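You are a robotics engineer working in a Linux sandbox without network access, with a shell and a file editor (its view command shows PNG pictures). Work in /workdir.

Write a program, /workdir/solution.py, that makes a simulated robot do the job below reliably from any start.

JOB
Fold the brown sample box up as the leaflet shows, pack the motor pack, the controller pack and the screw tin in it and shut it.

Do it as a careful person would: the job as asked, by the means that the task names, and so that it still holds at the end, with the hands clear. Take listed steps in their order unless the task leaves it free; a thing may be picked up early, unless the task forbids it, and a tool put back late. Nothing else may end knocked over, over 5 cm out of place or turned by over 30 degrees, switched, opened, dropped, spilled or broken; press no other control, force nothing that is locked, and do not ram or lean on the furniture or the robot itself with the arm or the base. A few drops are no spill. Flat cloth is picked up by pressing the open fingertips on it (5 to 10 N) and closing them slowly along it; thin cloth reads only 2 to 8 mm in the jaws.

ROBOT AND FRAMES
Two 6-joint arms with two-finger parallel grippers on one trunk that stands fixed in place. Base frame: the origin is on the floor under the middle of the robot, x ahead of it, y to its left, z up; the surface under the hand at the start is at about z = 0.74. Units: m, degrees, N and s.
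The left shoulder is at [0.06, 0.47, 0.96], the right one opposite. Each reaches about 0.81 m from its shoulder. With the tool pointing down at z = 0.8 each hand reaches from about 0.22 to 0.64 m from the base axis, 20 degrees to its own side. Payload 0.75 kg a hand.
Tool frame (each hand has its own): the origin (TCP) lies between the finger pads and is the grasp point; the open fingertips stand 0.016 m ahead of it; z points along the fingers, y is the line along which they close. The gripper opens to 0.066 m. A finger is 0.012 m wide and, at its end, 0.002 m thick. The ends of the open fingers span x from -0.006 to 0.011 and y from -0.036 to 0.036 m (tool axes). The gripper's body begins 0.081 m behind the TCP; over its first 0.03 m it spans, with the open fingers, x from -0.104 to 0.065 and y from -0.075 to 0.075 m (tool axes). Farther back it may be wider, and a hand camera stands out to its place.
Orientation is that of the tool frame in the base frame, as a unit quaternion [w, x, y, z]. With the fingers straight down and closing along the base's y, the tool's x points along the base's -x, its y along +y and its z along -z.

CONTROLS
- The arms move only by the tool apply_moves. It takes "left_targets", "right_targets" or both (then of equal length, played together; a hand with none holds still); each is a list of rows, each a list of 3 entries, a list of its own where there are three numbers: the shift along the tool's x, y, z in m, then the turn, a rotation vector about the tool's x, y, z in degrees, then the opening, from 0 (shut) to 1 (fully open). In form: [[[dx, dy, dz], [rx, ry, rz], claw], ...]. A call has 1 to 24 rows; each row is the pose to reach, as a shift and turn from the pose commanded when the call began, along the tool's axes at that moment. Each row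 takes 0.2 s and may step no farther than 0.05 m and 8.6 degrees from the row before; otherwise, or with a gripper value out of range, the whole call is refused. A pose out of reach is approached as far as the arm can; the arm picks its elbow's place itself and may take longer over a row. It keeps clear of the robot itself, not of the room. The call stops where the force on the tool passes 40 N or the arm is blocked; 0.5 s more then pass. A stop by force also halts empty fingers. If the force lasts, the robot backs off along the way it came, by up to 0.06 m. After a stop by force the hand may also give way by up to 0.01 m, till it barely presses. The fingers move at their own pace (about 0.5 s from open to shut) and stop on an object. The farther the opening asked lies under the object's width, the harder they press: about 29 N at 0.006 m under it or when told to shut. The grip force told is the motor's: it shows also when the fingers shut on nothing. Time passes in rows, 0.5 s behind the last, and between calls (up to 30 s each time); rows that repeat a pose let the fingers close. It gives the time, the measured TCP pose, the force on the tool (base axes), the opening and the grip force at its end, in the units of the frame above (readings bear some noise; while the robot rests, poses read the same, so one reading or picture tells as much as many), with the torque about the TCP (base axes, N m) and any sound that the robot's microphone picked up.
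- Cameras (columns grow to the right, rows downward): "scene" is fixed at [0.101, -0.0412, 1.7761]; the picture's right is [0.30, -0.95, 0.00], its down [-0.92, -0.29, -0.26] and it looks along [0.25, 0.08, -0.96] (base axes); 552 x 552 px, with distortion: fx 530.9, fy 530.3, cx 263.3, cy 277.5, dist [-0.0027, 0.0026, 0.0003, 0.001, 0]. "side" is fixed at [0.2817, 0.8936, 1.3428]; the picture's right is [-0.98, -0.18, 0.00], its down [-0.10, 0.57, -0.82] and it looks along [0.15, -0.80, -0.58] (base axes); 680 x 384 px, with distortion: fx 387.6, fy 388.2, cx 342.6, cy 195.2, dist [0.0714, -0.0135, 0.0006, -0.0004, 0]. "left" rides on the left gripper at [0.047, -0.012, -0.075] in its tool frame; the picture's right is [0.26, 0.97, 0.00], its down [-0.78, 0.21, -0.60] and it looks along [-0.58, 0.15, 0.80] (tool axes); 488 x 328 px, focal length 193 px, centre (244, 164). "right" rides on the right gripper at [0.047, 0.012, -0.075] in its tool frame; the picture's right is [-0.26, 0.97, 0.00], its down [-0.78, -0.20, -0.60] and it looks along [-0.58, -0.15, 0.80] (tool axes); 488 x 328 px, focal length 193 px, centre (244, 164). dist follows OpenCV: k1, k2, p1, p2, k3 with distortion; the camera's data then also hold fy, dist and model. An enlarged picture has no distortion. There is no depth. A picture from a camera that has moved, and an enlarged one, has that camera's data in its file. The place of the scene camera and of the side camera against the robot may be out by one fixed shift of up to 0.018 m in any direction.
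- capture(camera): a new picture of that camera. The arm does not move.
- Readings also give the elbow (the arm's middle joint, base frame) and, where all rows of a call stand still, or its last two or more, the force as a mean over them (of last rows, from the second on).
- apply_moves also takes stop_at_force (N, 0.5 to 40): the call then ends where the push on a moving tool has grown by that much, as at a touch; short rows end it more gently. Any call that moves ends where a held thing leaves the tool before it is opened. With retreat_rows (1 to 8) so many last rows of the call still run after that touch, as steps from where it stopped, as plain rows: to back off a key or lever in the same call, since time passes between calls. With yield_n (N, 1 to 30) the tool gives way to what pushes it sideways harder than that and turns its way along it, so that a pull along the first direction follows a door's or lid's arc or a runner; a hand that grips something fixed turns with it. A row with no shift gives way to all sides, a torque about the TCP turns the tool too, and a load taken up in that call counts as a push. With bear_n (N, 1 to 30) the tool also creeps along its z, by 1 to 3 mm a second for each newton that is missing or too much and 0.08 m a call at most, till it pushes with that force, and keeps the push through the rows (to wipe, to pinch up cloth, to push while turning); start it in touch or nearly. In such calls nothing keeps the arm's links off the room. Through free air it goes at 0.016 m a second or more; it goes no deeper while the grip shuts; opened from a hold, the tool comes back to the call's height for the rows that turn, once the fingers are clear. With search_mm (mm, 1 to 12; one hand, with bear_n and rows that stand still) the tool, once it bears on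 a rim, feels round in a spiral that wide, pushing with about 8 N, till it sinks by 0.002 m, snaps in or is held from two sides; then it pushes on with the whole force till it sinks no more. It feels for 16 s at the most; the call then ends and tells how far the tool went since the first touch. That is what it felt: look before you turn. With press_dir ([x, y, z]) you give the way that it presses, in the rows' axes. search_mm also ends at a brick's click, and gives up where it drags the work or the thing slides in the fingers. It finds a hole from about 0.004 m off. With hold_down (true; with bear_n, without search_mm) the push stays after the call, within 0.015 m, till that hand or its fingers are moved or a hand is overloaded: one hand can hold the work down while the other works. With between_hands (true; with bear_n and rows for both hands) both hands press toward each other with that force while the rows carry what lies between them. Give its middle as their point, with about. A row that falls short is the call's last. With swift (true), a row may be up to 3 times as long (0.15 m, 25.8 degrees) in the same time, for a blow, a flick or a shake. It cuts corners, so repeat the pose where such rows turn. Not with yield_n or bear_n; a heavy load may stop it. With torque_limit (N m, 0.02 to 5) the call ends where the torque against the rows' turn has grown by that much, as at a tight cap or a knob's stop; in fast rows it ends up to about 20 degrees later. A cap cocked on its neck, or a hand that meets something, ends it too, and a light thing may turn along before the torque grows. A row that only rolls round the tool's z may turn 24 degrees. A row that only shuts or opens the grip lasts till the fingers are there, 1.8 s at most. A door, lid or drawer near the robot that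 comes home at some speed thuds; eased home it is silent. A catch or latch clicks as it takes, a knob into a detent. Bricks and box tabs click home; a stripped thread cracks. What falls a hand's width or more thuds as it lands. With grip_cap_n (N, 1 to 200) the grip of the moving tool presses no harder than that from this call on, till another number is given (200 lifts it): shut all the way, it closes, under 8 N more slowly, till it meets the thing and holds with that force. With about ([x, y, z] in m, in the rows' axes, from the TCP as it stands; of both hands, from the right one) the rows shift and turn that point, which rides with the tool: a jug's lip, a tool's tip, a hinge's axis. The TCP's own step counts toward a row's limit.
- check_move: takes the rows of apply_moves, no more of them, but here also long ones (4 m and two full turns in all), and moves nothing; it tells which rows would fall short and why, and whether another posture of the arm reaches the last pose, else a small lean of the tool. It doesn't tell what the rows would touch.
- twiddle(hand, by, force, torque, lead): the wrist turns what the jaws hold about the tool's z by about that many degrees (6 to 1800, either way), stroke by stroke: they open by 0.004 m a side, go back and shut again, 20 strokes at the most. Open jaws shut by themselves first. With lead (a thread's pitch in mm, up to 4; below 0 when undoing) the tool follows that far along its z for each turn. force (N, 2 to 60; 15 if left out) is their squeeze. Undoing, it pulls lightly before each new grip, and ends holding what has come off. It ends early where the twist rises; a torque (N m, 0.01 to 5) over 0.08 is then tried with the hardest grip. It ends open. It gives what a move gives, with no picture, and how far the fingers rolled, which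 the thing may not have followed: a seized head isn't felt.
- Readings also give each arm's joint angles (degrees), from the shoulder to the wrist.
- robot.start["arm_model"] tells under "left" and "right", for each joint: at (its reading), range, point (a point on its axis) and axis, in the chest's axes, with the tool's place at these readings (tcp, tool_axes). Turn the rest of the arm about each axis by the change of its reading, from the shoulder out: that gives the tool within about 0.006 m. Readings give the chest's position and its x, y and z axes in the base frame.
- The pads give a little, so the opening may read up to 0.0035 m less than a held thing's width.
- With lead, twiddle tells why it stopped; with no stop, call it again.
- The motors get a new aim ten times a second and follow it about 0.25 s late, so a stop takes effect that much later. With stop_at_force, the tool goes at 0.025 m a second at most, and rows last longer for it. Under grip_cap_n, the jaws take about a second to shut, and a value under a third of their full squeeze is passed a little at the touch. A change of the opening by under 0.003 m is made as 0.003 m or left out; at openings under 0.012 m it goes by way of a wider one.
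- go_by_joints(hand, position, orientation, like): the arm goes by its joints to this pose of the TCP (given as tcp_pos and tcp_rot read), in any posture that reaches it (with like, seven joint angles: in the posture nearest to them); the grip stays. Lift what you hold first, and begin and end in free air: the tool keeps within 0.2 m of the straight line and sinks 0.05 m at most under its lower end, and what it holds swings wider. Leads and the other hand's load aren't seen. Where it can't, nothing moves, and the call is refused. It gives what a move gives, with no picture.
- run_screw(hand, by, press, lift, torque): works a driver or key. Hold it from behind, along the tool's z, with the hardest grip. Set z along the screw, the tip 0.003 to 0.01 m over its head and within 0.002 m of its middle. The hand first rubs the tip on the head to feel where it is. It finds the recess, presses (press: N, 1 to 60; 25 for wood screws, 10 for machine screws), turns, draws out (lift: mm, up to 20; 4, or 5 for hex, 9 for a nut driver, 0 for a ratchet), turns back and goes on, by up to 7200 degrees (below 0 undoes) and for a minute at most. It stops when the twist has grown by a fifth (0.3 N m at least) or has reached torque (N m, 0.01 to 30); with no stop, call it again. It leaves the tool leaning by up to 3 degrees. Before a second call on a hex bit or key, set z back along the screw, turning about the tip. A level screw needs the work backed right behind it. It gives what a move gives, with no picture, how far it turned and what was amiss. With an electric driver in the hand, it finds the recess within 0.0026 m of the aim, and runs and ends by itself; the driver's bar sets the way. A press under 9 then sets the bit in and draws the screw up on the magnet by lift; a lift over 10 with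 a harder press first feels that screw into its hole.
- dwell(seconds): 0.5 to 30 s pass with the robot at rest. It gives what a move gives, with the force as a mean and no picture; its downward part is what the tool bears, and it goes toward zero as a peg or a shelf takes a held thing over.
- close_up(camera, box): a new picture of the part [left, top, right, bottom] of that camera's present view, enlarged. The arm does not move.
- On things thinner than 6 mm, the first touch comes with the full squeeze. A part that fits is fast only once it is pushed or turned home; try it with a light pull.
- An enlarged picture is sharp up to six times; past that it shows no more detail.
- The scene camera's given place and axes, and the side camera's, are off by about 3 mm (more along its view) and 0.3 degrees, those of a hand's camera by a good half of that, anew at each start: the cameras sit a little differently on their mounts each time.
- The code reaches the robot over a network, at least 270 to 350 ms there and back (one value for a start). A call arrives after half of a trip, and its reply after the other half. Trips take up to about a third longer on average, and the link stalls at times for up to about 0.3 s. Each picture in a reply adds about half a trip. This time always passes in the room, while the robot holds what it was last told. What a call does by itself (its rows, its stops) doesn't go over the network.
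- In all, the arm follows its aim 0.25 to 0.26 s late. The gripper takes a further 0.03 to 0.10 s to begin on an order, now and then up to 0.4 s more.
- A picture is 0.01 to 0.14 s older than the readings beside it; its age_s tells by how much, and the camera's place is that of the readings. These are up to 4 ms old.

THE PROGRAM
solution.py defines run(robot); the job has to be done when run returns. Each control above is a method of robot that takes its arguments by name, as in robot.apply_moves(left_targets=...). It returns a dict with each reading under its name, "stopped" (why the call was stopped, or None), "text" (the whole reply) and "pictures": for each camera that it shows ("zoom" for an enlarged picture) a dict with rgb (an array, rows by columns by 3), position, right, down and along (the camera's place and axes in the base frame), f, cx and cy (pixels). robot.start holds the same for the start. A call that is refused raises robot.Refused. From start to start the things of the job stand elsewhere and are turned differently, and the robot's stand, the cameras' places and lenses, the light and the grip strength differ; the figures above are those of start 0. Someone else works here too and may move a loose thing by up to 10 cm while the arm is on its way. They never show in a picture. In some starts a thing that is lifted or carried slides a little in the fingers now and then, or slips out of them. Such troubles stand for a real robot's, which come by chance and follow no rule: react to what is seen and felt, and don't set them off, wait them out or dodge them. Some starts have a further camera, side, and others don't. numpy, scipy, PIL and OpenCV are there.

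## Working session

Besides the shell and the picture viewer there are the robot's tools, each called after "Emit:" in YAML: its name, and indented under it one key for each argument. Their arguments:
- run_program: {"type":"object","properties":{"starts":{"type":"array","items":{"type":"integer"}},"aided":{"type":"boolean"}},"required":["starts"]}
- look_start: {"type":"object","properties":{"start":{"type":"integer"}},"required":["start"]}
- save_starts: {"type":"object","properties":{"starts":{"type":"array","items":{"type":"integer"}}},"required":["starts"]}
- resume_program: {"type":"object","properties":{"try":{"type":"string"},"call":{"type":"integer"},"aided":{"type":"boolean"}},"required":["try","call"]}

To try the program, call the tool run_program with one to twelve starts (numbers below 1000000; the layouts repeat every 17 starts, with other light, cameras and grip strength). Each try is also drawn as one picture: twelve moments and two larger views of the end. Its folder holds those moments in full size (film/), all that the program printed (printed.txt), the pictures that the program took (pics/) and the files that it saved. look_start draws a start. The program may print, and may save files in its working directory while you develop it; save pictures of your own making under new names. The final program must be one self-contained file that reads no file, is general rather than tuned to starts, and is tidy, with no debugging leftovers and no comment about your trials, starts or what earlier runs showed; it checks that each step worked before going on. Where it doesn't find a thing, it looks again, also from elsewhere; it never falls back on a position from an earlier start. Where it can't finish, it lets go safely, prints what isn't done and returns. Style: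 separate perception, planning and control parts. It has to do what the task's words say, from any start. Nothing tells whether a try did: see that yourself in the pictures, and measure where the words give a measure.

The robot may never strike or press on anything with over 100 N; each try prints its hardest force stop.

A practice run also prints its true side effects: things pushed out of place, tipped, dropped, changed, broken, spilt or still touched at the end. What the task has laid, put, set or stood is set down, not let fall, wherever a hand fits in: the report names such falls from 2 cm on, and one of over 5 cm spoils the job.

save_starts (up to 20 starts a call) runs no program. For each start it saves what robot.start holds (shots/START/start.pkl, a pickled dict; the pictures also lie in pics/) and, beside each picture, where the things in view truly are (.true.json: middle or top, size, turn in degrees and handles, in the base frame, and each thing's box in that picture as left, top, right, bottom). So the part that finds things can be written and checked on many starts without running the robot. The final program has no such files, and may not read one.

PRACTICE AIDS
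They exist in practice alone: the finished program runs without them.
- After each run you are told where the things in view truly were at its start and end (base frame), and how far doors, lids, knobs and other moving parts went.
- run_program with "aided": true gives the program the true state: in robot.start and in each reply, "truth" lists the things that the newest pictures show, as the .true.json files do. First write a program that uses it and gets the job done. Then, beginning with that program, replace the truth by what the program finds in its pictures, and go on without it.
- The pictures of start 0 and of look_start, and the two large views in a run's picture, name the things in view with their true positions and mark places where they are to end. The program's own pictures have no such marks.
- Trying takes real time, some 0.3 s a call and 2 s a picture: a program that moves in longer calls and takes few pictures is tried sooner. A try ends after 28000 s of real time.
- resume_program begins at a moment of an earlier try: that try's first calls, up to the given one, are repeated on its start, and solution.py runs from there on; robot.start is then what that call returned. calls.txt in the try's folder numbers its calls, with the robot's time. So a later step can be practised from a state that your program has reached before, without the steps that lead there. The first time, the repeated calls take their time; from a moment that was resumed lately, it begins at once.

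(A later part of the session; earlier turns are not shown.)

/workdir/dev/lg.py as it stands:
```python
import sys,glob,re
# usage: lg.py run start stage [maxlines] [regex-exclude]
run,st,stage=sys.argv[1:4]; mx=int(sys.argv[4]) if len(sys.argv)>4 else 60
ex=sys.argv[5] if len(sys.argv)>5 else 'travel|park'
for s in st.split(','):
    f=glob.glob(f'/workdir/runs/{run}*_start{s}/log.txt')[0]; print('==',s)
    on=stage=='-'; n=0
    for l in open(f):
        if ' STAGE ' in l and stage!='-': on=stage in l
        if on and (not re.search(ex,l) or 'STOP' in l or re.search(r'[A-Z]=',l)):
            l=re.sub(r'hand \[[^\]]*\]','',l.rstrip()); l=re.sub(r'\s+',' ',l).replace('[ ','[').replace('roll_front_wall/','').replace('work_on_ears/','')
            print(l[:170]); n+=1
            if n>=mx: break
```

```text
truly, at the start (base frame, m): brown sample box middle [0.449, 0.189, 0.741], turned 6.0 degrees; motor pack middle [0.276, -0.166, 0.751], turned -103.0 degrees; brown sample box inside top [0.449, 0.191, 0.743], turned 6.0 degrees; controller pack middle [0.523, -0.097, 0.75], turned 30.0 degrees; screw tin middle [0.368, -0.153, 0.75], turned -34.0 degrees; brown sample box left side middle [0.333, 0.177, 0.741], turned to 0.0 degrees (shut 90.0, open 0.0); brown sample box left front ear middle [0.344, 0.075, 0.741], turned to -0.0 degrees (shut 90.0, open 0.0); brown sample box front wall middle [0.459, 0.089, 0.741], turned to -0.0 degrees (shut 90.0, open 0.0); brown sample box left back ear middle [0.323, 0.277, 0.741], turned to 0.0 degrees (shut 90.0, open 0.0); brown sample box wall top middle [0.462, 0.061, 0.741], turned to -0.0 degrees (shut 90.0, open 0.0); brown sample box inner wall middle [0.465, 0.034, 0.741], turned to -0.0 degrees (shut 90.0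, open 0.0); brown sample box back wall middle [0.438, 0.29, 0.741], turned to -0.0 degrees (shut 90.0, open 0.0); brown sample box left lid wing middle [0.323, 0.378, 0.741], turned to 0.0 degrees (shut 90.0, open 0.0); brown sample box right side middle [0.564, 0.202, 0.741], turned to 0.0 degrees (shut 90.0, open 0.0); brown sample box right front ear middle [0.575, 0.1, 0.741], turned to -0.0 degrees (shut 90.0, open 0.0); brown sample box lid middle [0.428, 0.386, 0.741], turned to 0.0 degrees (shut 90.0, open 0.0)
truly, at the end (base frame, m): brown sample box middle [0.393, -0.034, 0.742], turned -1.0 degrees; motor pack middle [0.49, -0.311, 0.751], turned -102.0 degrees; brown sample box inside top [0.393, -0.032, 0.743], turned -1.0 degrees; controller pack middle [0.576, -0.249, 0.75], turned 30.0 degrees; screw tin middle [0.308, -0.284, 0.75], turned -34.0 degrees
truly, parts that move: brown sample box left side turns from 90 (shut) to 0 (open) degrees: 0 at the start, 0 to 132.5 on the way, 75.1 at the end; brown sample box left front ear turns from 90 (shut) to 0 (open) degrees: -0 at the start, -1.3 to 145.7 on the way, 77.2 at the end; brown sample box front wall turns from 90 (shut) to 0 (open) degrees: -0 at the start, -0 to 90.5 on the way, 49.9 at the end; brown sample box left back ear turns from 90 (shut) to 0 (open) degrees: 0 at the start, -1.3 to 144.7 on the way, 66.5 at the end; brown sample box wall top turns from 90 (shut) to 0 (open) degrees: -0 at the start, -0 to 96.1 on the way, 55 at the end; brown sample box inner wall turns from 90 (shut) to 0 (open) degrees: -0 at the start, -0 to 79.8 on the way, 45.5 at the end; brown sample box back wall turns from 90 (shut) to 0 (open) degrees: -0 at the start, -0.4 to 0.3 on the way, -0 at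 the end; brown sample box left lid wing turns from 90 (shut) to 0 (open) degrees: 0 at the start, 0 to 0.8 on the way, 0.8 at the end
front wall, attempt 1: the tabs have not clicked into their slots
front wall, attempt 2: the finger is caught on the front wall
front wall, attempt 3: the finger is caught on the front wall
front wall, attempt 4: the finger is caught on the front wall
Stopped: 4 attempts have failed. Not done: front wall, ears tucked, near wing, far wing, flap, packing, lid.
END 4 FW=50 WT=55 IW=46 FS=72 FFE=83 FBE=83 NS=75 NFE=77 NBE=66 clock 717 real 1326 cpu 18

start 4: the program ran to its end; ended at 1097 s after 496 calls; force stops 0; side effects: none; picture: runs/062_start4/film.png
truly, at the start (base frame, m): brown sample box middle [0.37, 0.271, 0.741], turned 29.0 degrees; motor pack middle [0.489, -0.022, 0.751], turned -13.0 degrees; brown sample box inside top [0.369, 0.273, 0.743], turned 29.0 degrees; controller pack middle [0.274, -0.028, 0.75], turned -138.0 degrees; screw tin middle [0.519, 0.089, 0.75], turned -34.0 degrees; brown sample box left front ear middle [0.318, 0.125, 0.741], turned to -0.0 degrees (shut 90.0, open 0.0); brown sample box inner wall middle [0.445, 0.134, 0.741], turned to -0.0 degrees (shut 90.0, open 0.0); brown sample box right side middle [0.472, 0.327, 0.741], turned to 0.0 degrees (shut 90.0, open 0.0); brown sample box back wall middle [0.321, 0.36, 0.741], turned to -0.0 degrees (shut 90.0, open 0.0); brown sample box right back ear middle [0.423, 0.415, 0.741], turned to 0.0 degrees (shut 90.0, open 0.0); brown sample box wall top middle [0.432, 0.158, 0.741], turned to -0.0 degrees (shut 90.0, open 0.0); brown sample box front wall middle [0.419, 0.182, 0.741], turned to -0.0 degrees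 (shut 90.0, open 0.0); brown sample box right front ear middle [0.521, 0.237, 0.741], turned to -0.0 degrees (shut 90.0, open 0.0); brown sample box left side middle [0.268, 0.215, 0.741], turned to 0.0 degrees (shut 90.0, open 0.0); brown sample box lid middle [0.275, 0.444, 0.741], turned to -0.0 degrees (shut 90.0, open 0.0); brown sample box left back ear middle [0.22, 0.304, 0.741], turned to 0.0 degrees (shut 90.0, open 0.0)
truly, at the end (base frame, m): brown sample box middle [0.364, -0.113, 0.741], turned -4.0 degrees; motor pack middle [0.325, -0.085, 0.754], turned -3.0 degrees; brown sample box inside top [0.364, -0.112, 0.743], turned -4.0 degrees; controller pack middle [0.412, -0.1, 0.753], turned -94.0 degrees; screw tin middle [0.346, -0.141, 0.753], turned -172.0 degrees; brown sample box wall top middle [0.359, -0.187, 0.791], turned to 90.0 degrees (shut 90.0, open 0.0); brown sample box left front ear middle [0.297, -0.182, 0.766], turned to 89.6 degrees (shut 90.0, open 0.0); brown sample box front wall middle [0.359, -0.19, 0.766], turned to 89.4 degrees (shut 90.0, open 0.0); brown sample box inner wall middle [0.359, -0.183, 0.766], turned to 89.1 degrees (shut 90.0, open 0.0); brown sample box right front ear middle [0.421, -0.191, 0.766], turned to 89.6 degrees (shut 90.0, open 0.0)
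truly, parts that move: brown sample box left front ear turns from 90 (shut) to 0 (open) degrees: -0 at the start, -3 to 146.3 on the way, 89.6 at the end; brown sample box inner wall turns from 90 (shut) to 0 (open) degrees: -0 at the start, -0 to 107.3 on the way, 89.1 at the end; brown sample box right side turns from 90 (shut) to 0 (open) degrees: 0 at the start, 0 to 140 on the way, 90 at the end; brown sample box back wall turns from 90 (shut) to 0 (open) degrees: -0 at the start, -1.3 to 91.4 on the way, 78 at the end; brown sample box right back ear turns from 90 (shut) to 0 (open) degrees: 0 at the start, -11.3 to 172 on the way, 92.9 at the end; brown sample box wall top turns from 90 (shut) to 0 (open) degrees: -0 at the start, -0 to 97.6 on the way, 90 at the end; brown sample box front wall turns from 90 (shut) to 0 (open) degrees: -0 at the start, -0.1 to 90.5 on the way, 89.4 at the end; brown sample box right front ear turns from 90 (shut) to 0 (open) degrees: -0 at the start, -11.4 to 144 on the way, 89.6 at the end
lid, attempt 1: the lid has not come over
lid, attempt 2: the box is not to be seen as it should be
lid, attempt 3: the box is not to be seen as it should be
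lid, attempt 4: the box is not to be seen as it should be
Stopped: 4 attempts have failed. Not done: lid.
END 10 FW=89 WT=90 IW=89 BW=78 lid=26 flap=27 FS=90 FFE=90 FBE=93 fw_=80 NS=90 NFE=90 NBE=93 nw_=94 clock 1093 real 2011 cpu 26

start 5: the program ran to its end; ended at 1094 s after 531 calls; force stops 0; side effects: none; picture: runs/062_start5/film.png
truly, at the start (base frame, m): brown sample box middle [0.353, 0.166, 0.741], turned -17.0 degrees; motor pack middle [0.37, -0.113, 0.751], turned 161.0 degrees; brown sample box inside top [0.354, 0.168, 0.743], turned -17.0 degrees; controller pack middle [0.258, -0.218, 0.75], turned -52.0 degrees; screw tin middle [0.476, -0.113, 0.75], turned -93.0 degrees; brown sample box right front ear middle [0.435, 0.035, 0.741], turned to -0.0 degrees (shut 90.0, open 0.0); brown sample box inner wall middle [0.308, 0.016, 0.741], turned to -0.0 degrees (shut 90.0, open 0.0); brown sample box wall top middle [0.316, 0.043, 0.741], turned to -0.0 degrees (shut 90.0, open 0.0); brown sample box front wall middle [0.324, 0.069, 0.741], turned to -0.0 degrees (shut 90.0, open 0.0); brown sample box left side middle [0.242, 0.2, 0.741], turned to 0.0 degrees (shut 90.0, open 0.0); brown sample box left front ear middle [0.213, 0.101, 0.741], turned to -0.0 degrees (shut 90.0, open 0.0); brown sample box right side middle [0.465, 0.133, 0.741], turned to 0.0 degrees (shut 90.0, open 0.0); brown sample box back wall middle [0.382, 0.263, 0.741], turned to -0.0 degrees (shut 90.0, open 0.0); brown sample box left back ear middle [0.271, 0.296, 0.741], turned to 0.0 degrees (shut 90.0, open 0.0); brown sample box right back ear middle [0.493, 0.23, 0.741], turned to 0.0 degrees (shut 90.0, open 0.0); leaflet middle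 [0.624, 0.213, 0.873], turned -98.0 degrees
truly, at the end (base frame, m): brown sample box middle [0.381, -0.169, 0.741], turned -5.0 degrees; motor pack middle [0.345, -0.141, 0.754], turned 174.0 degrees; brown sample box inside top [0.381, -0.167, 0.743], turned -5.0 degrees; controller pack middle [0.419, -0.159, 0.753], turned -96.0 degrees; screw tin middle [0.339, -0.204, 0.753], turned -101.0 degrees; brown sample box wall top middle [0.374, -0.242, 0.791], turned to 88.2 degrees (shut 90.0, open 0.0); brown sample box left front ear middle [0.312, -0.236, 0.766], turned to 89.6 degrees (shut 90.0, open 0.0); brown sample box front wall middle [0.374, -0.245, 0.766], turned to 89.4 degrees (shut 90.0, open 0.0); brown sample box inner wall middle [0.374, -0.238, 0.767], turned to 91.0 degrees (shut 90.0, open 0.0); brown sample box right front ear middle [0.436, -0.248, 0.765], turned to 89.6 degrees (shut 90.0, open 0.0); brown sample box left side middle [0.289, -0.161, 0.766], turned to 89.4 degrees (shut 90.0, open 0.0)
truly, parts that move: brown sample box right front ear turns from 90 (shut) to 0 (open) degrees: -0 at the start, -3.9 to 144 on the way, 89.6 at the end; brown sample box inner wall turns from 90 (shut) to 0 (open) degrees: -0 at the start, -0 to 109.3 on the way, 91 at the end; brown sample box wall top turns from 90 (shut) to 0 (open) degrees: -0 at the start, -0 to 89.9 on the way, 88.2 at the end; brown sample box front wall turns from 90 (shut) to 0 (open) degrees: -0 at the start, -0 to 90.6 on the way, 89.4 at the end; brown sample box left side turns from 90 (shut) to 0 (open) degrees: 0 at the start, 0 to 143.5 on the way, 89.4 at the end; brown sample box left front ear turns from 90 (shut) to 0 (open) degrees: -0 at the start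, -19.2 to 148.5 on the way, 89.6 at the end; brown sample box right side turns from 90 (shut) to 0 (open) degrees: 0 at the start, 0 to 136.5 on the way, 91.1 at the end; brown sample box back wall turns from 90 (shut) to 0 (open) degrees: -0 at the start, -3.5 to 91.4 on the way, 69.6 at the end
lid, attempt 1: the lid has not come over
lid, attempt 2: the lid has not come over
lid, attempt 3: the lid has not come over
lid, attempt 4: the lid has not come over
Stopped: 4 attempts have failed. Not done: lid.
END 10 FW=89 WT=88 IW=91 BW=70 lid=25 flap=29 FS=91 FFE=90 FBE=92 fw_=81 NS=89 NFE=90 NBE=92 nw_=81 clock 1094 real 2071 cpu 27

start 6: the program ran to its end; ended at 710 s after 325 calls; force stops 0; side effects: none; picture: runs/062_start6/film.png
truly, at the start (base frame, m): brown sample box middle [0.338, 0.165, 0.741], turned -9.0 degrees; motor pack middle [0.486, -0.167, 0.751], turned -137.0 degrees; brown sample box inside top [0.338, 0.167, 0.743], turned -9.0 degrees; controller pack middle [0.268, -0.088, 0.75], turned -41.0 degrees; screw tin middle [0.357, -0.111, 0.75], turned -11.0 degrees; brown sample box back wall middle [0.354, 0.265, 0.741], turned to -0.0 degrees (shut 90.0, open 0.0); brown sample box right side middle [0.453, 0.147, 0.741], turned to 0.0 degrees (shut 90.0, open 0.0); brown sample box inner wall middle [0.314, 0.011, 0.741], turned to 0.0 degrees (shut 90.0, open 0.0); brown sample box right back ear middle [0.468, 0.247, 0.741], turned to 0.0 degrees (shut 90.0, open 0.0); brown sample box wall top middle [0.318, 0.038, 0.741], turned to -0.0 degrees (shut 90.0, open 0.0); brown sample box front wall middle [0.323, 0.065, 0.741], turned to -0.0 degrees (shut 90.0, open 0.0); brown sample box left side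 middle [0.223, 0.183, 0.741], turned to 0.0 degrees (shut 90.0, open 0.0); brown sample box right front ear middle [0.437, 0.046, 0.741], turned to -0.0 degrees (shut 90.0, open 0.0); brown sample box left back ear middle [0.239, 0.283, 0.741], turned to 0.0 degrees (shut 90.0, open 0.0); brown sample box lid middle [0.368, 0.36, 0.741], turned to 0.0 degrees (shut 90.0, open 0.0); brown sample box right lid wing middle [0.473, 0.347, 0.741], turned to 0.0 degrees (shut 90.0, open 0.0)
truly, at the end (base frame, m): brown sample box middle [0.394, -0.065, 0.742], turned -4.0 degrees; motor pack middle [0.552, -0.301, 0.751], turned -137.0 degrees; brown sample box inside top [0.394, -0.063, 0.743], turned -4.0 degrees; controller pack middle [0.582, -0.193, 0.75], turned -85.0 degrees; screw tin middle [0.309, -0.304, 0.75], turned -10.0 degrees; brown sample box wall top middle [0.388, -0.173, 0.782], turned to 55.5 degrees (shut 90.0, open 0.0); brown sample box inner wall middle [0.389, -0.15, 0.796], turned to 47.5 degrees (shut 90.0, open 0.0); brown sample box left front ear middle [0.321, -0.14, 0.772], turned to 77.0 degrees (shut 90.0, open 0.0)
truly, parts that move: brown sample box back wall turns from 90 (shut) to 0 (open) degrees: -0 at the start, -1.2 to 0.1 on the way, -0 at the end; brown sample box right side turns from 90 (shut) to 0 (open) degrees: 0 at the start, 0 to 137.9 on the way, 77.1 at the end; brown sample box inner wall turns from 90 (shut) to 0 (open) degrees: 0 at the start, 0 to 83.2 on the way, 47.5 at the end; brown sample box right back ear turns from 90 (shut) to 0 (open) degrees: 0 at the start, -6.6 to 146.4 on the way, 76.1 at the end; brown sample box wall top turns from 90 (shut) to 0 (open) degrees: -0 at the start, -0 to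 97.7 on the way, 55.5 at the end; brown sample box front wall turns from 90 (shut) to 0 (open) degrees: -0 at the start, -0 to 90.5 on the way, 49.4 at the end; brown sample box left side turns from 90 (shut) to 0 (open) degrees: 0 at the start, 0 to 139.4 on the way, 77.7 at the end; brown sample box right front ear turns from 90 (shut) to 0 (open) degrees: -0 at the start, -6.6 to 144.1 on the way, 77.9 at the end
front wall, attempt 1: the tabs have not clicked into their slots
front wall, attempt 2: the finger is caught on the front wall
front wall, attempt 3: the finger is caught on the front wall
front wall, attempt 4: the finger is caught on the front wall
Stopped: 4 attempts have failed. Not done: front wall, ears tucked, near wing, far wing, flap, packing, lid.
END 4 FW=49 WT=56 IW=48 FS=77 FFE=78 FBE=76 NS=78 NFE=77 NBE=70 clock 710 real 1333 cpu 18

start 7: the program ran to its end; ended at 982 s after 461 calls; force stops 0; side effects: none; picture: runs/062_start7/film.png
truly, at the start (base frame, m): brown sample box middle [0.392, 0.152, 0.741], turned -21.0 degrees; motor pack middle [0.365, -0.085, 0.751], turned -7.0 degrees; brown sample box inside top [0.393, 0.153, 0.743], turned -21.0 degrees; controller pack middle [0.314, -0.202, 0.75], turned -84.0 degrees; screw tin middle [0.468, -0.184, 0.75], turned 43.0 degrees; brown sample box left side middle [0.284, 0.193, 0.741], turned to 0.0 degrees (shut 90.0, open 0.0); brown sample box left front ear middle [0.247, 0.098, 0.741], turned to -0.0 degrees (shut 90.0, open 0.0); brown sample box front wall middle [0.356, 0.057, 0.741], turned to -0.0 degrees (shut 90.0, open 0.0); brown sample box wall top middle [0.346, 0.031, 0.741], turned to -0.0 degrees (shut 90.0, open 0.0); brown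 sample box inner wall middle [0.336, 0.006, 0.741], turned to -0.0 degrees (shut 90.0, open 0.0); brown sample box left back ear middle [0.32, 0.287, 0.741], turned to 0.0 degrees (shut 90.0, open 0.0); brown sample box back wall middle [0.428, 0.246, 0.741], turned to -0.0 degrees (shut 90.0, open 0.0); brown sample box right side middle [0.501, 0.11, 0.741], turned to 0.0 degrees (shut 90.0, open 0.0); brown sample box right front ear middle [0.464, 0.015, 0.741], turned to -0.0 degrees (shut 90.0, open 0.0); brown sample box right back ear middle [0.536, 0.205, 0.741], turned to 0.0 degrees (shut 90.0, open 0.0); brown sample box left lid wing middle [0.365, 0.377, 0.741], turned to 0.0 degrees (shut 90.0, open 0.0)
truly, at the end (base frame, m): brown sample box middle [0.38, -0.047, 0.741], turned 3.0 degrees; motor pack middle [0.344, -0.023, 0.754], turned 3.0 degrees; brown sample box inside top [0.38, -0.045, 0.743], turned 3.0 degrees; controller pack middle [0.422, -0.034, 0.753], turned -86.0 degrees; screw tin middle [0.346, -0.078, 0.753], turned 46.0 degrees
truly, parts that move: brown sample box left side turns from 90 (shut) to 0 (open) degrees: 0 at the start, 0 to 141.8 on the way, 90 at the end; brown sample box left front ear turns from 90 (shut) to 0 (open) degrees: -0 at the start, -14.6 to 144.4 on the way, 89.6 at the end; brown sample box front wall turns from 90 (shut) to 0 (open) degrees: -0 at the start, -0.1 to 90.5 on the way, 89.4 at the end; brown sample box wall top turns from 90 (shut) to 0 (open) degrees: -0 at the start, -0 to 96.3 on the way, 92.9 at the end; brown sample box inner wall turns from 90 (shut) to 0 (open) degrees: -0 at the start, -0 to 108.5 on the way, 86.2 at the end; brown sample box left back ear turns from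 90 (shut) to 0 (open) degrees: 0 at the start, -14.6 to 172 on the way, 89.4 at the end; brown sample box back wall turns from 90 (shut) to 0 (open) degrees: -0 at the start, -1.1 to 90.6 on the way, 87.5 at the end; brown sample box right side turns from 90 (shut) to 0 (open) degrees: 0 at the start, 0 to 138.5 on the way, 91.4 at the end
The box is folded, packed and shut.
END 11 FW=89 WT=93 IW=86 BW=88 lid=94 flap=86 FS=91 FFE=90 FBE=90 fw_=94 NS=90 NFE=90 NBE=89 nw_=88 clock 982 real 1841 cpu 23

start 8: the program ran to its end; ended at 1156 s after 537 calls; force stops 0; side effects: none; picture: runs/062_start8/film.png
truly, at the start (base frame, m): brown sample box middle [0.352, 0.165, 0.741], turned 9.0 degrees; motor pack middle [0.347, -0.057, 0.751], turned -176.0 degrees; brown sample box inside top [0.352, 0.167, 0.743], turned 9.0 degrees; controller pack middle [0.206, -0.045, 0.75], turned -88.0 degrees; screw tin middle [0.555, -0.002, 0.75], turned -38.0 degrees; leaflet middle [0.612, 0.355, 0.873], turned -89.0 degrees; brown sample box inner wall middle [0.378, 0.011, 0.741], turned to -0.0 degrees (shut 90.0, open 0.0); brown sample box wall top middle [0.373, 0.038, 0.741], turned to -0.0 degrees (shut 90.0, open 0.0); brown sample box left front ear middle [0.254, 0.045, 0.741], turned to -0.0 degrees (shut 90.0, open 0.0); brown sample box front wall middle [0.369, 0.065, 0.741], turned to -0.0 degrees (shut 90.0, open 0.0); brown sample box right lid wing middle [0.424, 0.38, 0.741], turned to 0.0 degrees (shut 90.0, open 0.0); brown sample box right back ear middle [0.45, 0.283, 0.741], turned to 0.0 degrees (shut 90.0, open 0.0); brown sample box lid middle [0.32, 0.36, 0.741], turned to 0.0 degrees (shut 90.0, open 0.0); brown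 sample box back wall middle [0.336, 0.265, 0.741], turned to -0.0 degrees (shut 90.0, open 0.0); brown sample box right front ear middle [0.483, 0.083, 0.741], turned to -0.0 degrees (shut 90.0, open 0.0); brown sample box right side middle [0.467, 0.184, 0.741], turned to 0.0 degrees (shut 90.0, open 0.0)
truly, at the end (base frame, m): brown sample box middle [0.397, -0.071, 0.741], turned 11.0 degrees; motor pack middle [0.353, -0.052, 0.754], turned -169.0 degrees; brown sample box inside top [0.397, -0.069, 0.743], turned 11.0 degrees; controller pack middle [0.42, -0.055, 0.753], turned -79.0 degrees; screw tin middle [0.358, -0.109, 0.753], turned -42.0 degrees; brown sample box left front ear middle [0.35, -0.155, 0.766], turned to 89.6 degrees (shut 90.0, open 0.0)
truly, parts that move: brown sample box inner wall turns from 90 (shut) to 0 (open) degrees: -0 at the start, -0 to 107.5 on the way, 84.5 at the end; brown sample box wall top turns from 90 (shut) to 0 (open) degrees: -0 at the start, -0 to 97.5 on the way, 94.7 at the end; brown sample box left front ear turns from 90 (shut) to 0 (open) degrees: -0 at the start, -4.5 to 147.3 on the way, 89.6 at the end; brown sample box front wall turns from 90 (shut) to 0 (open) degrees: -0 at the start, -0 to 90.5 on the way, 89.4 at the end; brown sample box right lid wing turns from 90 (shut) to 0 (open) degrees: 0 at the start, 0 to 172 on the way, 94.2 at the end; brown sample box right back ear turns from 90 (shut) to 0 (open) degrees: 0 at the start, -8.4 to 172 on the way, 89.5 at the end; brown sample box lid turns from 90 (shut) to 0 (open) degrees: 0 at the start, 0 to 94.9 on the way, 94.9 at the end; brown sample box back wall turns from 90 (shut) to 0 (open) degrees: -0 at the start, -1 to 90.6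 on the way, 87.6 at the end
lid, attempt 1: the lid is not down with its flap inside
The box is folded, packed and shut.
END 11 FW=89 WT=95 IW=84 BW=88 lid=95 flap=85 FS=91 FFE=90 FBE=90 fw_=94 NS=90 NFE=90 NBE=89 nw_=93 clock 1156 real 2200 cpu 35

start 9: the program ran to its end; ended at 1136 s after 528 calls; force stops 0; side effects: none; picture: runs/062_start9/film.png
truly, at the start (base frame, m): brown sample box middle [0.343, 0.16, 0.741], turned 4.0 degrees; motor pack middle [0.355, -0.247, 0.751], turned -122.0 degrees; brown sample box inside top [0.343, 0.162, 0.743], turned 4.0 degrees; controller pack middle [0.528, -0.241, 0.75], turned -77.0 degrees; screw tin middle [0.385, -0.089, 0.75], turned -9.0 degrees; brown sample box left front ear middle [0.235, 0.049, 0.741], turned to -0.0 degrees (shut 90.0, open 0.0); brown sample box left side middle [0.227, 0.151, 0.741], turned to 0.0 degrees (shut 90.0, open 0.0); brown sample box front wall middle [0.35, 0.059, 0.741], turned to -0.0 degrees (shut 90.0, open 0.0); brown sample box wall top middle [0.352, 0.031, 0.741], turned to -0.0 degrees (shut 90.0, open 0.0); brown sample box inner wall middle [0.354, 0.004, 0.741], turned to -0.0 degrees (shut 90.0, open 0.0); brown sample box left back ear middle [0.22, 0.252, 0.741], turned to 0.0 degrees (shut 90.0, open 0.0); brown sample box back wall middle [0.335, 0.261, 0.741], turned to -0.0 degrees (shut 90.0, open 0.0); brown sample box right front ear middle [0.466, 0.066, 0.741], turned to -0.0 degrees (shut 90.0, open 0.0); brown sample box right side middle [0.459, 0.168, 0.741], turned to 0.0 degrees (shut 90.0, open 0.0); brown sample box right back ear middle [0.451, 0.269, 0.741], turned to 0.0 degrees (shut 90.0, open 0.0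); brown sample box left lid wing middle [0.222, 0.352, 0.741], turned to 0.0 degrees (shut 90.0, open 0.0)
truly, at the end (base frame, m): brown sample box middle [0.373, -0.066, 0.741], turned 0.0 degrees; motor pack middle [0.335, -0.041, 0.754], turned -91.0 degrees; brown sample box inside top [0.373, -0.064, 0.743], turned 0.0 degrees; controller pack middle [0.411, -0.055, 0.753], turned -89.0 degrees; screw tin middle [0.341, -0.099, 0.753], turned -9.0 degrees
truly, parts that move: brown sample box left front ear turns from 90 (shut) to 0 (open) degrees: -0 at the start, -21.2 to 145 on the way, 89.6 at the end; brown sample box left side turns from 90 (shut) to 0 (open) degrees: 0 at the start, 0 to 144.4 on the way, 90.3 at the end; brown sample box front wall turns from 90 (shut) to 0 (open) degrees: -0 at the start, -0.1 to 90.5 on the way, 89.4 at the end; brown sample box wall top turns from 90 (shut) to 0 (open) degrees: -0 at the start, -0 to 97.3 on the way, 93.1 at the end; brown sample box inner wall turns from 90 (shut) to 0 (open) degrees: -0 at the start, -0 to 108.5 on the way, 86.1 at the end; brown sample box left back ear turns from 90 (shut) to 0 (open) degrees: 0 at the start, -21.2 to 172 on the way, 88.7 at the end; brown sample box back wall turns from 90 (shut) to 0 (open) degrees: -0 at the start, -1.8 to 90.6 on the way, 74.1 at the end; brown sample box right front ear turns from 90 (shut) to 0 (open) degrees: -0 at the start, -0 to 143 on the way, 89.6 at the end
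lid, attempt 1: the box is not to be seen as it should be
lid, attempt 2: the box is not to be seen as it should be
lid, attempt 3: the box is not to be seen as it should be
lid, attempt 4: the box is not to be seen as it should be
Stopped: 4 attempts have failed. Not done: lid.
END 10 FW=89 WT=93 IW=86 BW=74 lid=58 flap=30 FS=91 FFE=90 FBE=89 fw_=95 NS=90 NFE=90 NBE=89 nw_=88 clock 1136 real 2101 cpu 27

start 10: the program ran to its end; ended at 1198 s after 586 calls; force stops 0; side effects: none; picture: runs/062_start10/film.png
truly, at the start (base frame, m): brown sample box middle [0.49, 0.165, 0.741], turned 12.0 degrees; motor pack middle [0.483, -0.186, 0.751], turned 162.0 degrees; brown sample box inside top [0.49, 0.167, 0.743], turned 12.0 degrees; controller pack middle [0.409, -0.09, 0.75], turned -135.0 degrees; screw tin middle [0.613, -0.121, 0.75], turned 119.0 degrees; brown sample box left front ear middle [0.398, 0.041, 0.741], turned to -0.0 degrees (shut 90.0, open 0.0); brown sample box left side middle [0.376, 0.141, 0.741], turned to 0.0 degrees (shut 90.0, open 0.0); brown sample box left back ear middle [0.355, 0.239, 0.741], turned to 0.0 degrees (shut 90.0, open 0.0); brown sample box inner wall middle [0.523, 0.012, 0.741], turned to -0.0 degrees (shut 90.0, open 0.0); brown sample box wall top middle [0.518, 0.039, 0.741], turned to -0.0 degrees (shut 90.0, open 0.0); brown sample box front wall middle [0.512, 0.066, 0.741], turned to -0.0 degrees (shut 90.0, open 0.0); brown sample box back wall middle [0.468, 0.264, 0.741], turned to -0.0 degrees (shut 90.0, open 0.0); brown sample box left lid wing middle [0.344, 0.339, 0.741], turned to 0.0 degrees (shut 90.0, open 0.0); brown sample box lid middle [0.448, 0.358, 0.741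], turned to 0.0 degrees (shut 90.0, open 0.0); brown sample box right side middle [0.603, 0.19, 0.741], turned to 0.0 degrees (shut 90.0, open 0.0); brown sample box right back ear middle [0.582, 0.289, 0.741], turned to 0.0 degrees (shut 90.0, open 0.0)
truly, at the end (base frame, m): brown sample box middle [0.41, -0.012, 0.741], turned -3.0 degrees; motor pack middle [0.373, 0.016, 0.754], turned 177.0 degrees; brown sample box inside top [0.41, -0.01, 0.743], turned -3.0 degrees; controller pack middle [0.451, -0.001, 0.753], turned -94.0 degrees; screw tin middle [0.374, -0.04, 0.753], turned 160.0 degrees
truly, parts that move: brown sample box left front ear turns from 90 (shut) to 0 (open) degrees: -0 at the start, -18.1 to 145.9 on the way, 89.6 at the end; brown sample box left side turns from 90 (shut) to 0 (open) degrees: 0 at the start, 0 to 143.2 on the way, 89.8 at the end; brown sample box left back ear turns from 90 (shut) to 0 (open) degrees: 0 at the start, -18.1 to 172 on the way, 89.4 at the end; brown sample box inner wall turns from 90 (shut) to 0 (open) degrees: -0 at the start, -0 to 108.2 on the way, 89.5 at the end; brown sample box wall top turns from 90 (shut) to 0 (open) degrees: -0 at the start, -0 to 97.5 on the way, 89.6 at the end; brown sample box front wall turns from 90 (shut) to 0 (open) degrees: -0 at the start, -0.2 to 90.5 on the way, 89.4 at the end; brown sample box back wall turns from 90 (shut) to 0 (open) degrees: -0 at the start, -2.3 to 90.6 on the way, 85.4 at the end; brown sample box left lid wing turns from 90 (shut) to 0 (open) degrees: 0 at the start, 0 to 159.2 on the way, 87.6 at the end
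lid, attempt 1: the lid is not down with its flap inside
lid, attempt 2: the lid is not down with its flap inside
lid, attempt 3: the lid is not down with its flap inside
lid, attempt 4: the lid is not down with its flap inside
Stopped: 4 attempts have failed. Not done: lid.
END 10 FW=89 WT=90 IW=90 BW=85 lid=65 flap=15 FS=89 FFE=90 FBE=89 fw_=94 NS=90 NFE=90 NBE=89 nw_=88 clock 1197 real 2387 cpu 32

start 11: the program ran to its end; ended at 681 s after 315 calls; force stops 0; side effects: none; picture: runs/062_start11/film.png
truly, at the start (base frame, m): brown sample box middle [0.338, 0.142, 0.741], turned -15.0 degrees; motor pack middle [0.405, -0.126, 0.751], turned 13.0 degrees; brown sample box inside top [0.338, 0.143, 0.743], turned -15.0 degrees; controller pack middle [0.542, 0.067, 0.75], turned -169.0 degrees; screw tin middle [0.23, -0.119, 0.75], turned -78.0 degrees; brown sample box inner wall middle [0.297, -0.01, 0.741], turned to -0.0 degrees (shut 90.0, open 0.0); brown sample box wall top middle [0.304, 0.017, 0.741], turned to -0.0 degrees (shut 90.0, open 0.0); brown sample box left side middle [0.226, 0.172, 0.741], turned to 0.0 degrees (shut 90.0, open 0.0); brown sample box right front ear middle [0.423, 0.012, 0.741], turned to -0.0 degrees (shut 90.0, open 0.0); brown sample box left front ear middle [0.199, 0.073, 0.741], turned to -0.0 degrees (shut 90.0, open 0.0); brown sample box front wall middle [0.311, 0.044, 0.741], turned to -0.0 degrees (shut 90.0, open 0.0); brown sample box left back ear middle [0.253, 0.269, 0.741], turned to 0.0 degrees (shut 90.0, open 0.0); brown sample box back wall middle [0.365, 0.239, 0.741], turned to -0.0 degrees (shut 90.0, open 0.0); brown sample box right side middle [0.45, 0.111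, 0.741], turned to 0.0 degrees (shut 90.0, open 0.0); brown sample box right back ear middle [0.476, 0.208, 0.741], turned to 0.0 degrees (shut 90.0, open 0.0); brown sample box left lid wing middle [0.289, 0.363, 0.741], turned to 0.0 degrees (shut 90.0, open 0.0)
truly, at the end (base frame, m): brown sample box middle [0.397, -0.072, 0.742], turned -7.0 degrees; motor pack middle [0.521, -0.313, 0.751], turned 14.0 degrees; brown sample box inside top [0.398, -0.071, 0.743], turned -7.0 degrees; controller pack middle [0.564, 0.003, 0.75], turned 146.0 degrees; screw tin middle [0.23, -0.119, 0.75], turned -78.0 degrees; brown sample box wall top middle [0.384, -0.182, 0.78], turned to 52.1 degrees (shut 90.0, open 0.0); brown sample box inner wall middle [0.387, -0.16, 0.793], turned to 57.4 degrees (shut 90.0, open 0.0); brown sample box left front ear middle [0.321, -0.143, 0.77], turned to 78.5 degrees (shut 90.0, open 0.0); brown sample box front wall middle [0.386, -0.166, 0.759], turned to 45.7 degrees (shut 90.0, open 0.0)
truly, parts that move: brown sample box inner wall turns from 90 (shut) to 0 (open) degrees: -0 at the start, -0 to 101.1 on the way, 57.4 at the end; brown sample box wall top turns from 90 (shut) to 0 (open) degrees: -0 at the start, -0 to 92.9 on the way, 52.1 at the end; brown sample box left side turns from 90 (shut) to 0 (open) degrees: 0 at the start, 0 to 139.9 on the way, 80.5 at the end; brown sample box right front ear turns from 90 (shut) to 0 (open) degrees: -0 at the start, -7.6 to 149.5 on the way, 86.1 at the end; brown sample box left front ear turns from 90 (shut) to 0 (open) degrees: -0 at the start, -10.8 to 143.3 on the way, 78.5 at the end; brown sample box front wall turns from 90 (shut) to 0 (open) degrees: -0 at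 the start, -0 to 90.5 on the way, 45.7 at the end; brown sample box left back ear turns from 90 (shut) to 0 (open) degrees: 0 at the start, -10.8 to 142.5 on the way, 66.9 at the end; brown sample box back wall turns from 90 (shut) to 0 (open) degrees: -0 at the start, -0.4 to 0.6 on the way, -0 at the end
front wall, attempt 1: the tabs have not clicked into their slots
front wall, attempt 2: the finger is caught on the front wall
front wall, attempt 3: the finger is caught on the front wall
front wall, attempt 4: the finger is caught on the front wall
Stopped: 4 attempts have failed. Not done: front wall, ears tucked, near wing, far wing, flap, packing, lid.
END 4 FW=46 WT=52 IW=57 FS=76 FFE=86 FBE=74 NS=80 NFE=78 NBE=67 nw_=1 clock 681 real 1261 cpu 17
```

```bash
cd /workdir; for s in 1 3 0 7; do python3 dev/lg.py 062 $s "front wall" 70 'travel|park|LOOK|stand|release|hover' | awk '/\/lift|\/over|\/down|\/round|\/pinch|\/shut|\/press|\/touch|TRUE|attempt|==|leave/' | cut -c1-140 | sed 's/wall top/WT/;s/inner wall/IW/' | head -42; done
```

```text
== 1
197 fold_up/lift r lag [1 -3 0] F [-1 -1 22] op 59.3/6
198 fold_up/lift r lag [1 -4 -1] F [-7 -12 28] op 56.4/6 WT=18 IW=16
199 fold_up/lift r lag [1 -4 0] F [-8 -12 27] op 54.4/7 IW=32
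209 pinch/shut l lag [-3 0 -2] F [-3 5 2] op 1.9/27 NS=89
225 leave l lag [-1 0 -2] F [0 0 -2] op 29.9/0 IW=96
228 seat_tabs/touch l lag [-1 0 -1] F [-2 3 1] op 0.0/19 IW=98
229 seat_tabs/press l lag [0 0 -1] F [1 0 26] op 0.0/19
230 seat_tabs/shut r lag [6 3 9] F [-3 -3 6] op 13.6/9
230 TRUE [('WT', 73.2, 0), ('IW', 98.8, 0)] tilt 0
231 seat_tabs/shut r lag [6 3 9] F [-4 -4 7] op 13.8/6
231 TRUE [('WT', 73.2, 0), ('IW', 98.7, 0)] tilt 0
232 seat_tabs/shut r lag [6 3 8] F [-2 -4 4] op 14.1/3
232 TRUE [('WT', 73.3, 0), ('IW', 98.6, 0)] tilt 0
233 seat_tabs/shut r lag [6 3 8] F [-2 -3 5] op 14.1/4
233 TRUE [('WT', 73.4, 0), ('IW', 98.3, 0)] tilt 0
234 seat_tabs/shut r lag [6 3 7] F [-2 -2 5] op 14.5/2
234 TRUE [('WT', 73.5, 0), ('IW', 98.1, 0)] tilt 0
235 seat_tabs/shut r lag [6 3 7] F [-2 -2 4] op 13.8/14
235 TRUE [('WT', 73.5, 0), ('IW', 98.2, 0)] tilt 0
236 seat_tabs/shut r lag [6 3 7] F [-1 -3 4] op 14.1/6
236 TRUE [('WT', 73.5, 0), ('IW', 98.2, 0)] tilt 0
237 seat_tabs/shut r lag [6 3 7] F [-2 -2 4] op 14.5/3
237 TRUE [('WT', 73.6, 0), ('IW', 98.0, 0)] tilt 0
238 seat_tabs/shut r lag [6 3 7] F [-1 -2 5] op 14.5/4
238 TRUE [('WT', 73.7, 0), ('IW', 97.8, 0)] tilt 0
239 seat_tabs/shut r lag [6 3 7] F [-2 -2 5] op 14.6/3
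239 TRUE [('WT', 73.8, 0), ('IW', 97.6, 0)] tilt 0
240 seat_tabs/leave r lag [2 1 0] F [0 -1 -3] op 25.7/0 IW=96
241 seat_tabs/leave l lag [0 -1 1] F [0 0 -2] op 0.0/19
241 front wall, attempt 1: the tabs have not clicked into their slots
255 pinch/shut l lag [-1 -1 0] F [-2 3 1] op 1.9/27 FW=51 WT=54 IW=56 FS=82 NFE=87
269 front wall, attempt 2: the finger is caught on the front wall
280 pinch/shut l lag [-1 -1 -1] F [-2 2 0] op 1.9/27 FW=44 NS=89 NFE=86
288 front wall, attempt 3: the finger is caught on the front wall
299 pinch/shut l lag [-1 -1 0] F [-3 4 1] op 1.9/27 FW=45 FS=76 NS=89 NFE=86
== 3
209 fold_up/lift r lag [0 0 1] F [-4 -4 26] op 62.8/8
210 fold_up/lift r lag [1 0 0] F [-7 -12 27] op 57.0/7 WT=15 IW=17
211 fold_up/lift r lag [1 -1 0] F [-5 -11 24] op 54.5/7 IW=38
221 pinch/shut l lag [3 2 -1] F [-3 3 2] op 2.1/22 NS=90
238 leave l lag [-2 0 -2] F [0 0 -3] op 30.1/0 WT=86 IW=78
241 seat_tabs/touch l lag [0 1 -3] F [0 1 1] op 0.0/15 IW=80
242 seat_tabs/press l lag [0 2 -2] F [0 0 28] op 0.0/15
243 seat_tabs/shut r lag [2 4 6] F [-1 -2 8] op 19.3/7
243 TRUE [('WT', 85.0, 0), ('IW', 79.7, 0)] tilt 0
244 seat_tabs/shut r lag [2 4 6] F [-1 -2 7] op 19.6/5
244 TRUE [('WT', 85.2, 0), ('IW', 79.3, 0)] tilt 0
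245 seat_tabs/shut r lag [2 4 6] F [-1 0 5] op 20.0/3
245 TRUE [('WT', 85.5, 0), ('IW', 78.8, 0)] tilt 0
246 seat_tabs/shut r lag [2 4 6] F [-1 -1 6] op 20.0/3
246 TRUE [('WT', 85.9, 0), ('IW', 78.3, 0)] tilt 0
247 seat_tabs/shut r lag [2 4 6] F [0 0 5] op 20.2/2 IW=78
247 TRUE [('WT', 86.2, 0), ('IW', 77.7, 0)] tilt 0
248 seat_tabs/shut r lag [2 4 6] F [-1 -1 7] op 19.6/19
248 TRUE [('WT', 86.2, 0), ('IW', 77.8, 0)] tilt 0
249 seat_tabs/shut r lag [2 4 6] F [0 0 8] op 20.0/5
249 TRUE [('WT', 86.3, 0), ('IW', 77.7, 0)] tilt 0
250 seat_tabs/shut r lag [2 4 6] F [-1 1 6] op 20.5/3
250 TRUE [('WT', 86.6, 0), ('IW', 77.2, 0)] tilt 0
251 seat_tabs/shut r lag [1 5 5] F [0 0 6] op 20.5/3
251 TRUE [('WT', 86.9, 0), ('IW', 76.7, 0)] tilt 0
252 seat_tabs/shut r lag [1 5 5] F [-1 0 5] op 20.7/2
252 TRUE [('WT', 87.2, 0), ('IW', 76.2, 0)] tilt 0
253 seat_tabs/leave r lag [-2 0 -3] F [0 0 -3] op 25.8/0 WT=89 IW=74
254 seat_tabs/leave l lag [0 0 0] F [0 0 -3] op 0.0/15 FW=50 WT=55 IW=45 FS=74 FFE=77 NS=74 NFE=77
254 front wall, attempt 1: the tabs have not clicked into their slots
266 pinch/shut l lag [1 -1 2] F [0 -1 0] op 2.1/21 FW=48 NS=89 NFE=86
276 front wall, attempt 2: the finger is caught on the front wall
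287 pinch/shut l lag [-1 -3 -1] F [-2 4 2] op 2.1/21 FW=48 NS=89 NFE=86
297 front wall, attempt 3: the finger is caught on the front wall
308 pinch/shut l lag [2 -1 2] F [-2 2 1] op 2.1/21 NS=89 NFE=86
== 0
185 fold_up/lift r lag [-2 -1 -1] F [0 -2 25] op 62.5/6
186 fold_up/lift r lag [-3 -4 -2] F [-6 -11 28] op 53.3/8 WT=15 IW=16
187 fold_up/lift r lag [-2 -4 -2] F [-8 -13 29] op 51.8/7 WT=11 IW=37
197 pinch/shut l lag [0 -1 -2] F [-1 1 1] op 1.9/29 NS=90
213 leave l lag [-2 0 -1] F [0 1 -2] op 30.0/0 WT=72 IW=101 NS=88
216 seat_tabs/touch l lag [-1 0 -2] F [0 1 1] op 0.0/22 WT=72
217 seat_tabs/press l lag [0 0 0] F [1 -1 26] op 0.0/23 WT=74
218 seat_tabs/shut r lag [6 2 8] F [0 0 4] op 9.2/8 WT=87 IW=93 heard: click, click
218 TRUE [('WT', 87.3, 0), ('IW', 93.2, 0)] tilt 0
219 seat_tabs/leave r lag [1 2 1] F [0 0 -2] op 26.3/0 WT=92 IW=87
220 seat_tabs/leave l lag [0 -2 -1] F [0 0 -2] op 0.0/22
== 7
223 fold_up/lift r lag [-1 -1 0] F [-2 -3 23] op 62.2/9
224 fold_up/lift r lag [-2 -3 -2] F [-7 -12 27] op 54.4/9 WT=15 IW=17
225 fold_up/lift r lag [-1 -2 -2] F [-7 -13 26] op 52.2/7 WT=11 IW=38
235 pinch/shut l lag [0 0 -3] F [-2 2 1] op 1.9/30 NS=90
251 leave l lag [-2 2 -1] F [0 -1 -2] op 30.0/0
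254 seat_tabs/touch l lag [0 0 -1] F [0 0 1] op 0.0/26
255 seat_tabs/press l lag [0 1 2] F [0 2 26] op 0.0/26 WT=74 IW=106
256 seat_tabs/shut r lag [2 4 4] F [0 -1 2] op 8.9/9 WT=89 IW=92 heard: click, click
256 TRUE [('WT', 88.7, 0), ('IW', 91.8, 0)] tilt 1
257 seat_tabs/leave r lag [-2 0 -2] F [0 0 -2] op 25.9/0 WT=94 IW=85
258 seat_tabs/leave l lag [0 1 -2] F [0 -1 -2] op 0.0/25
```

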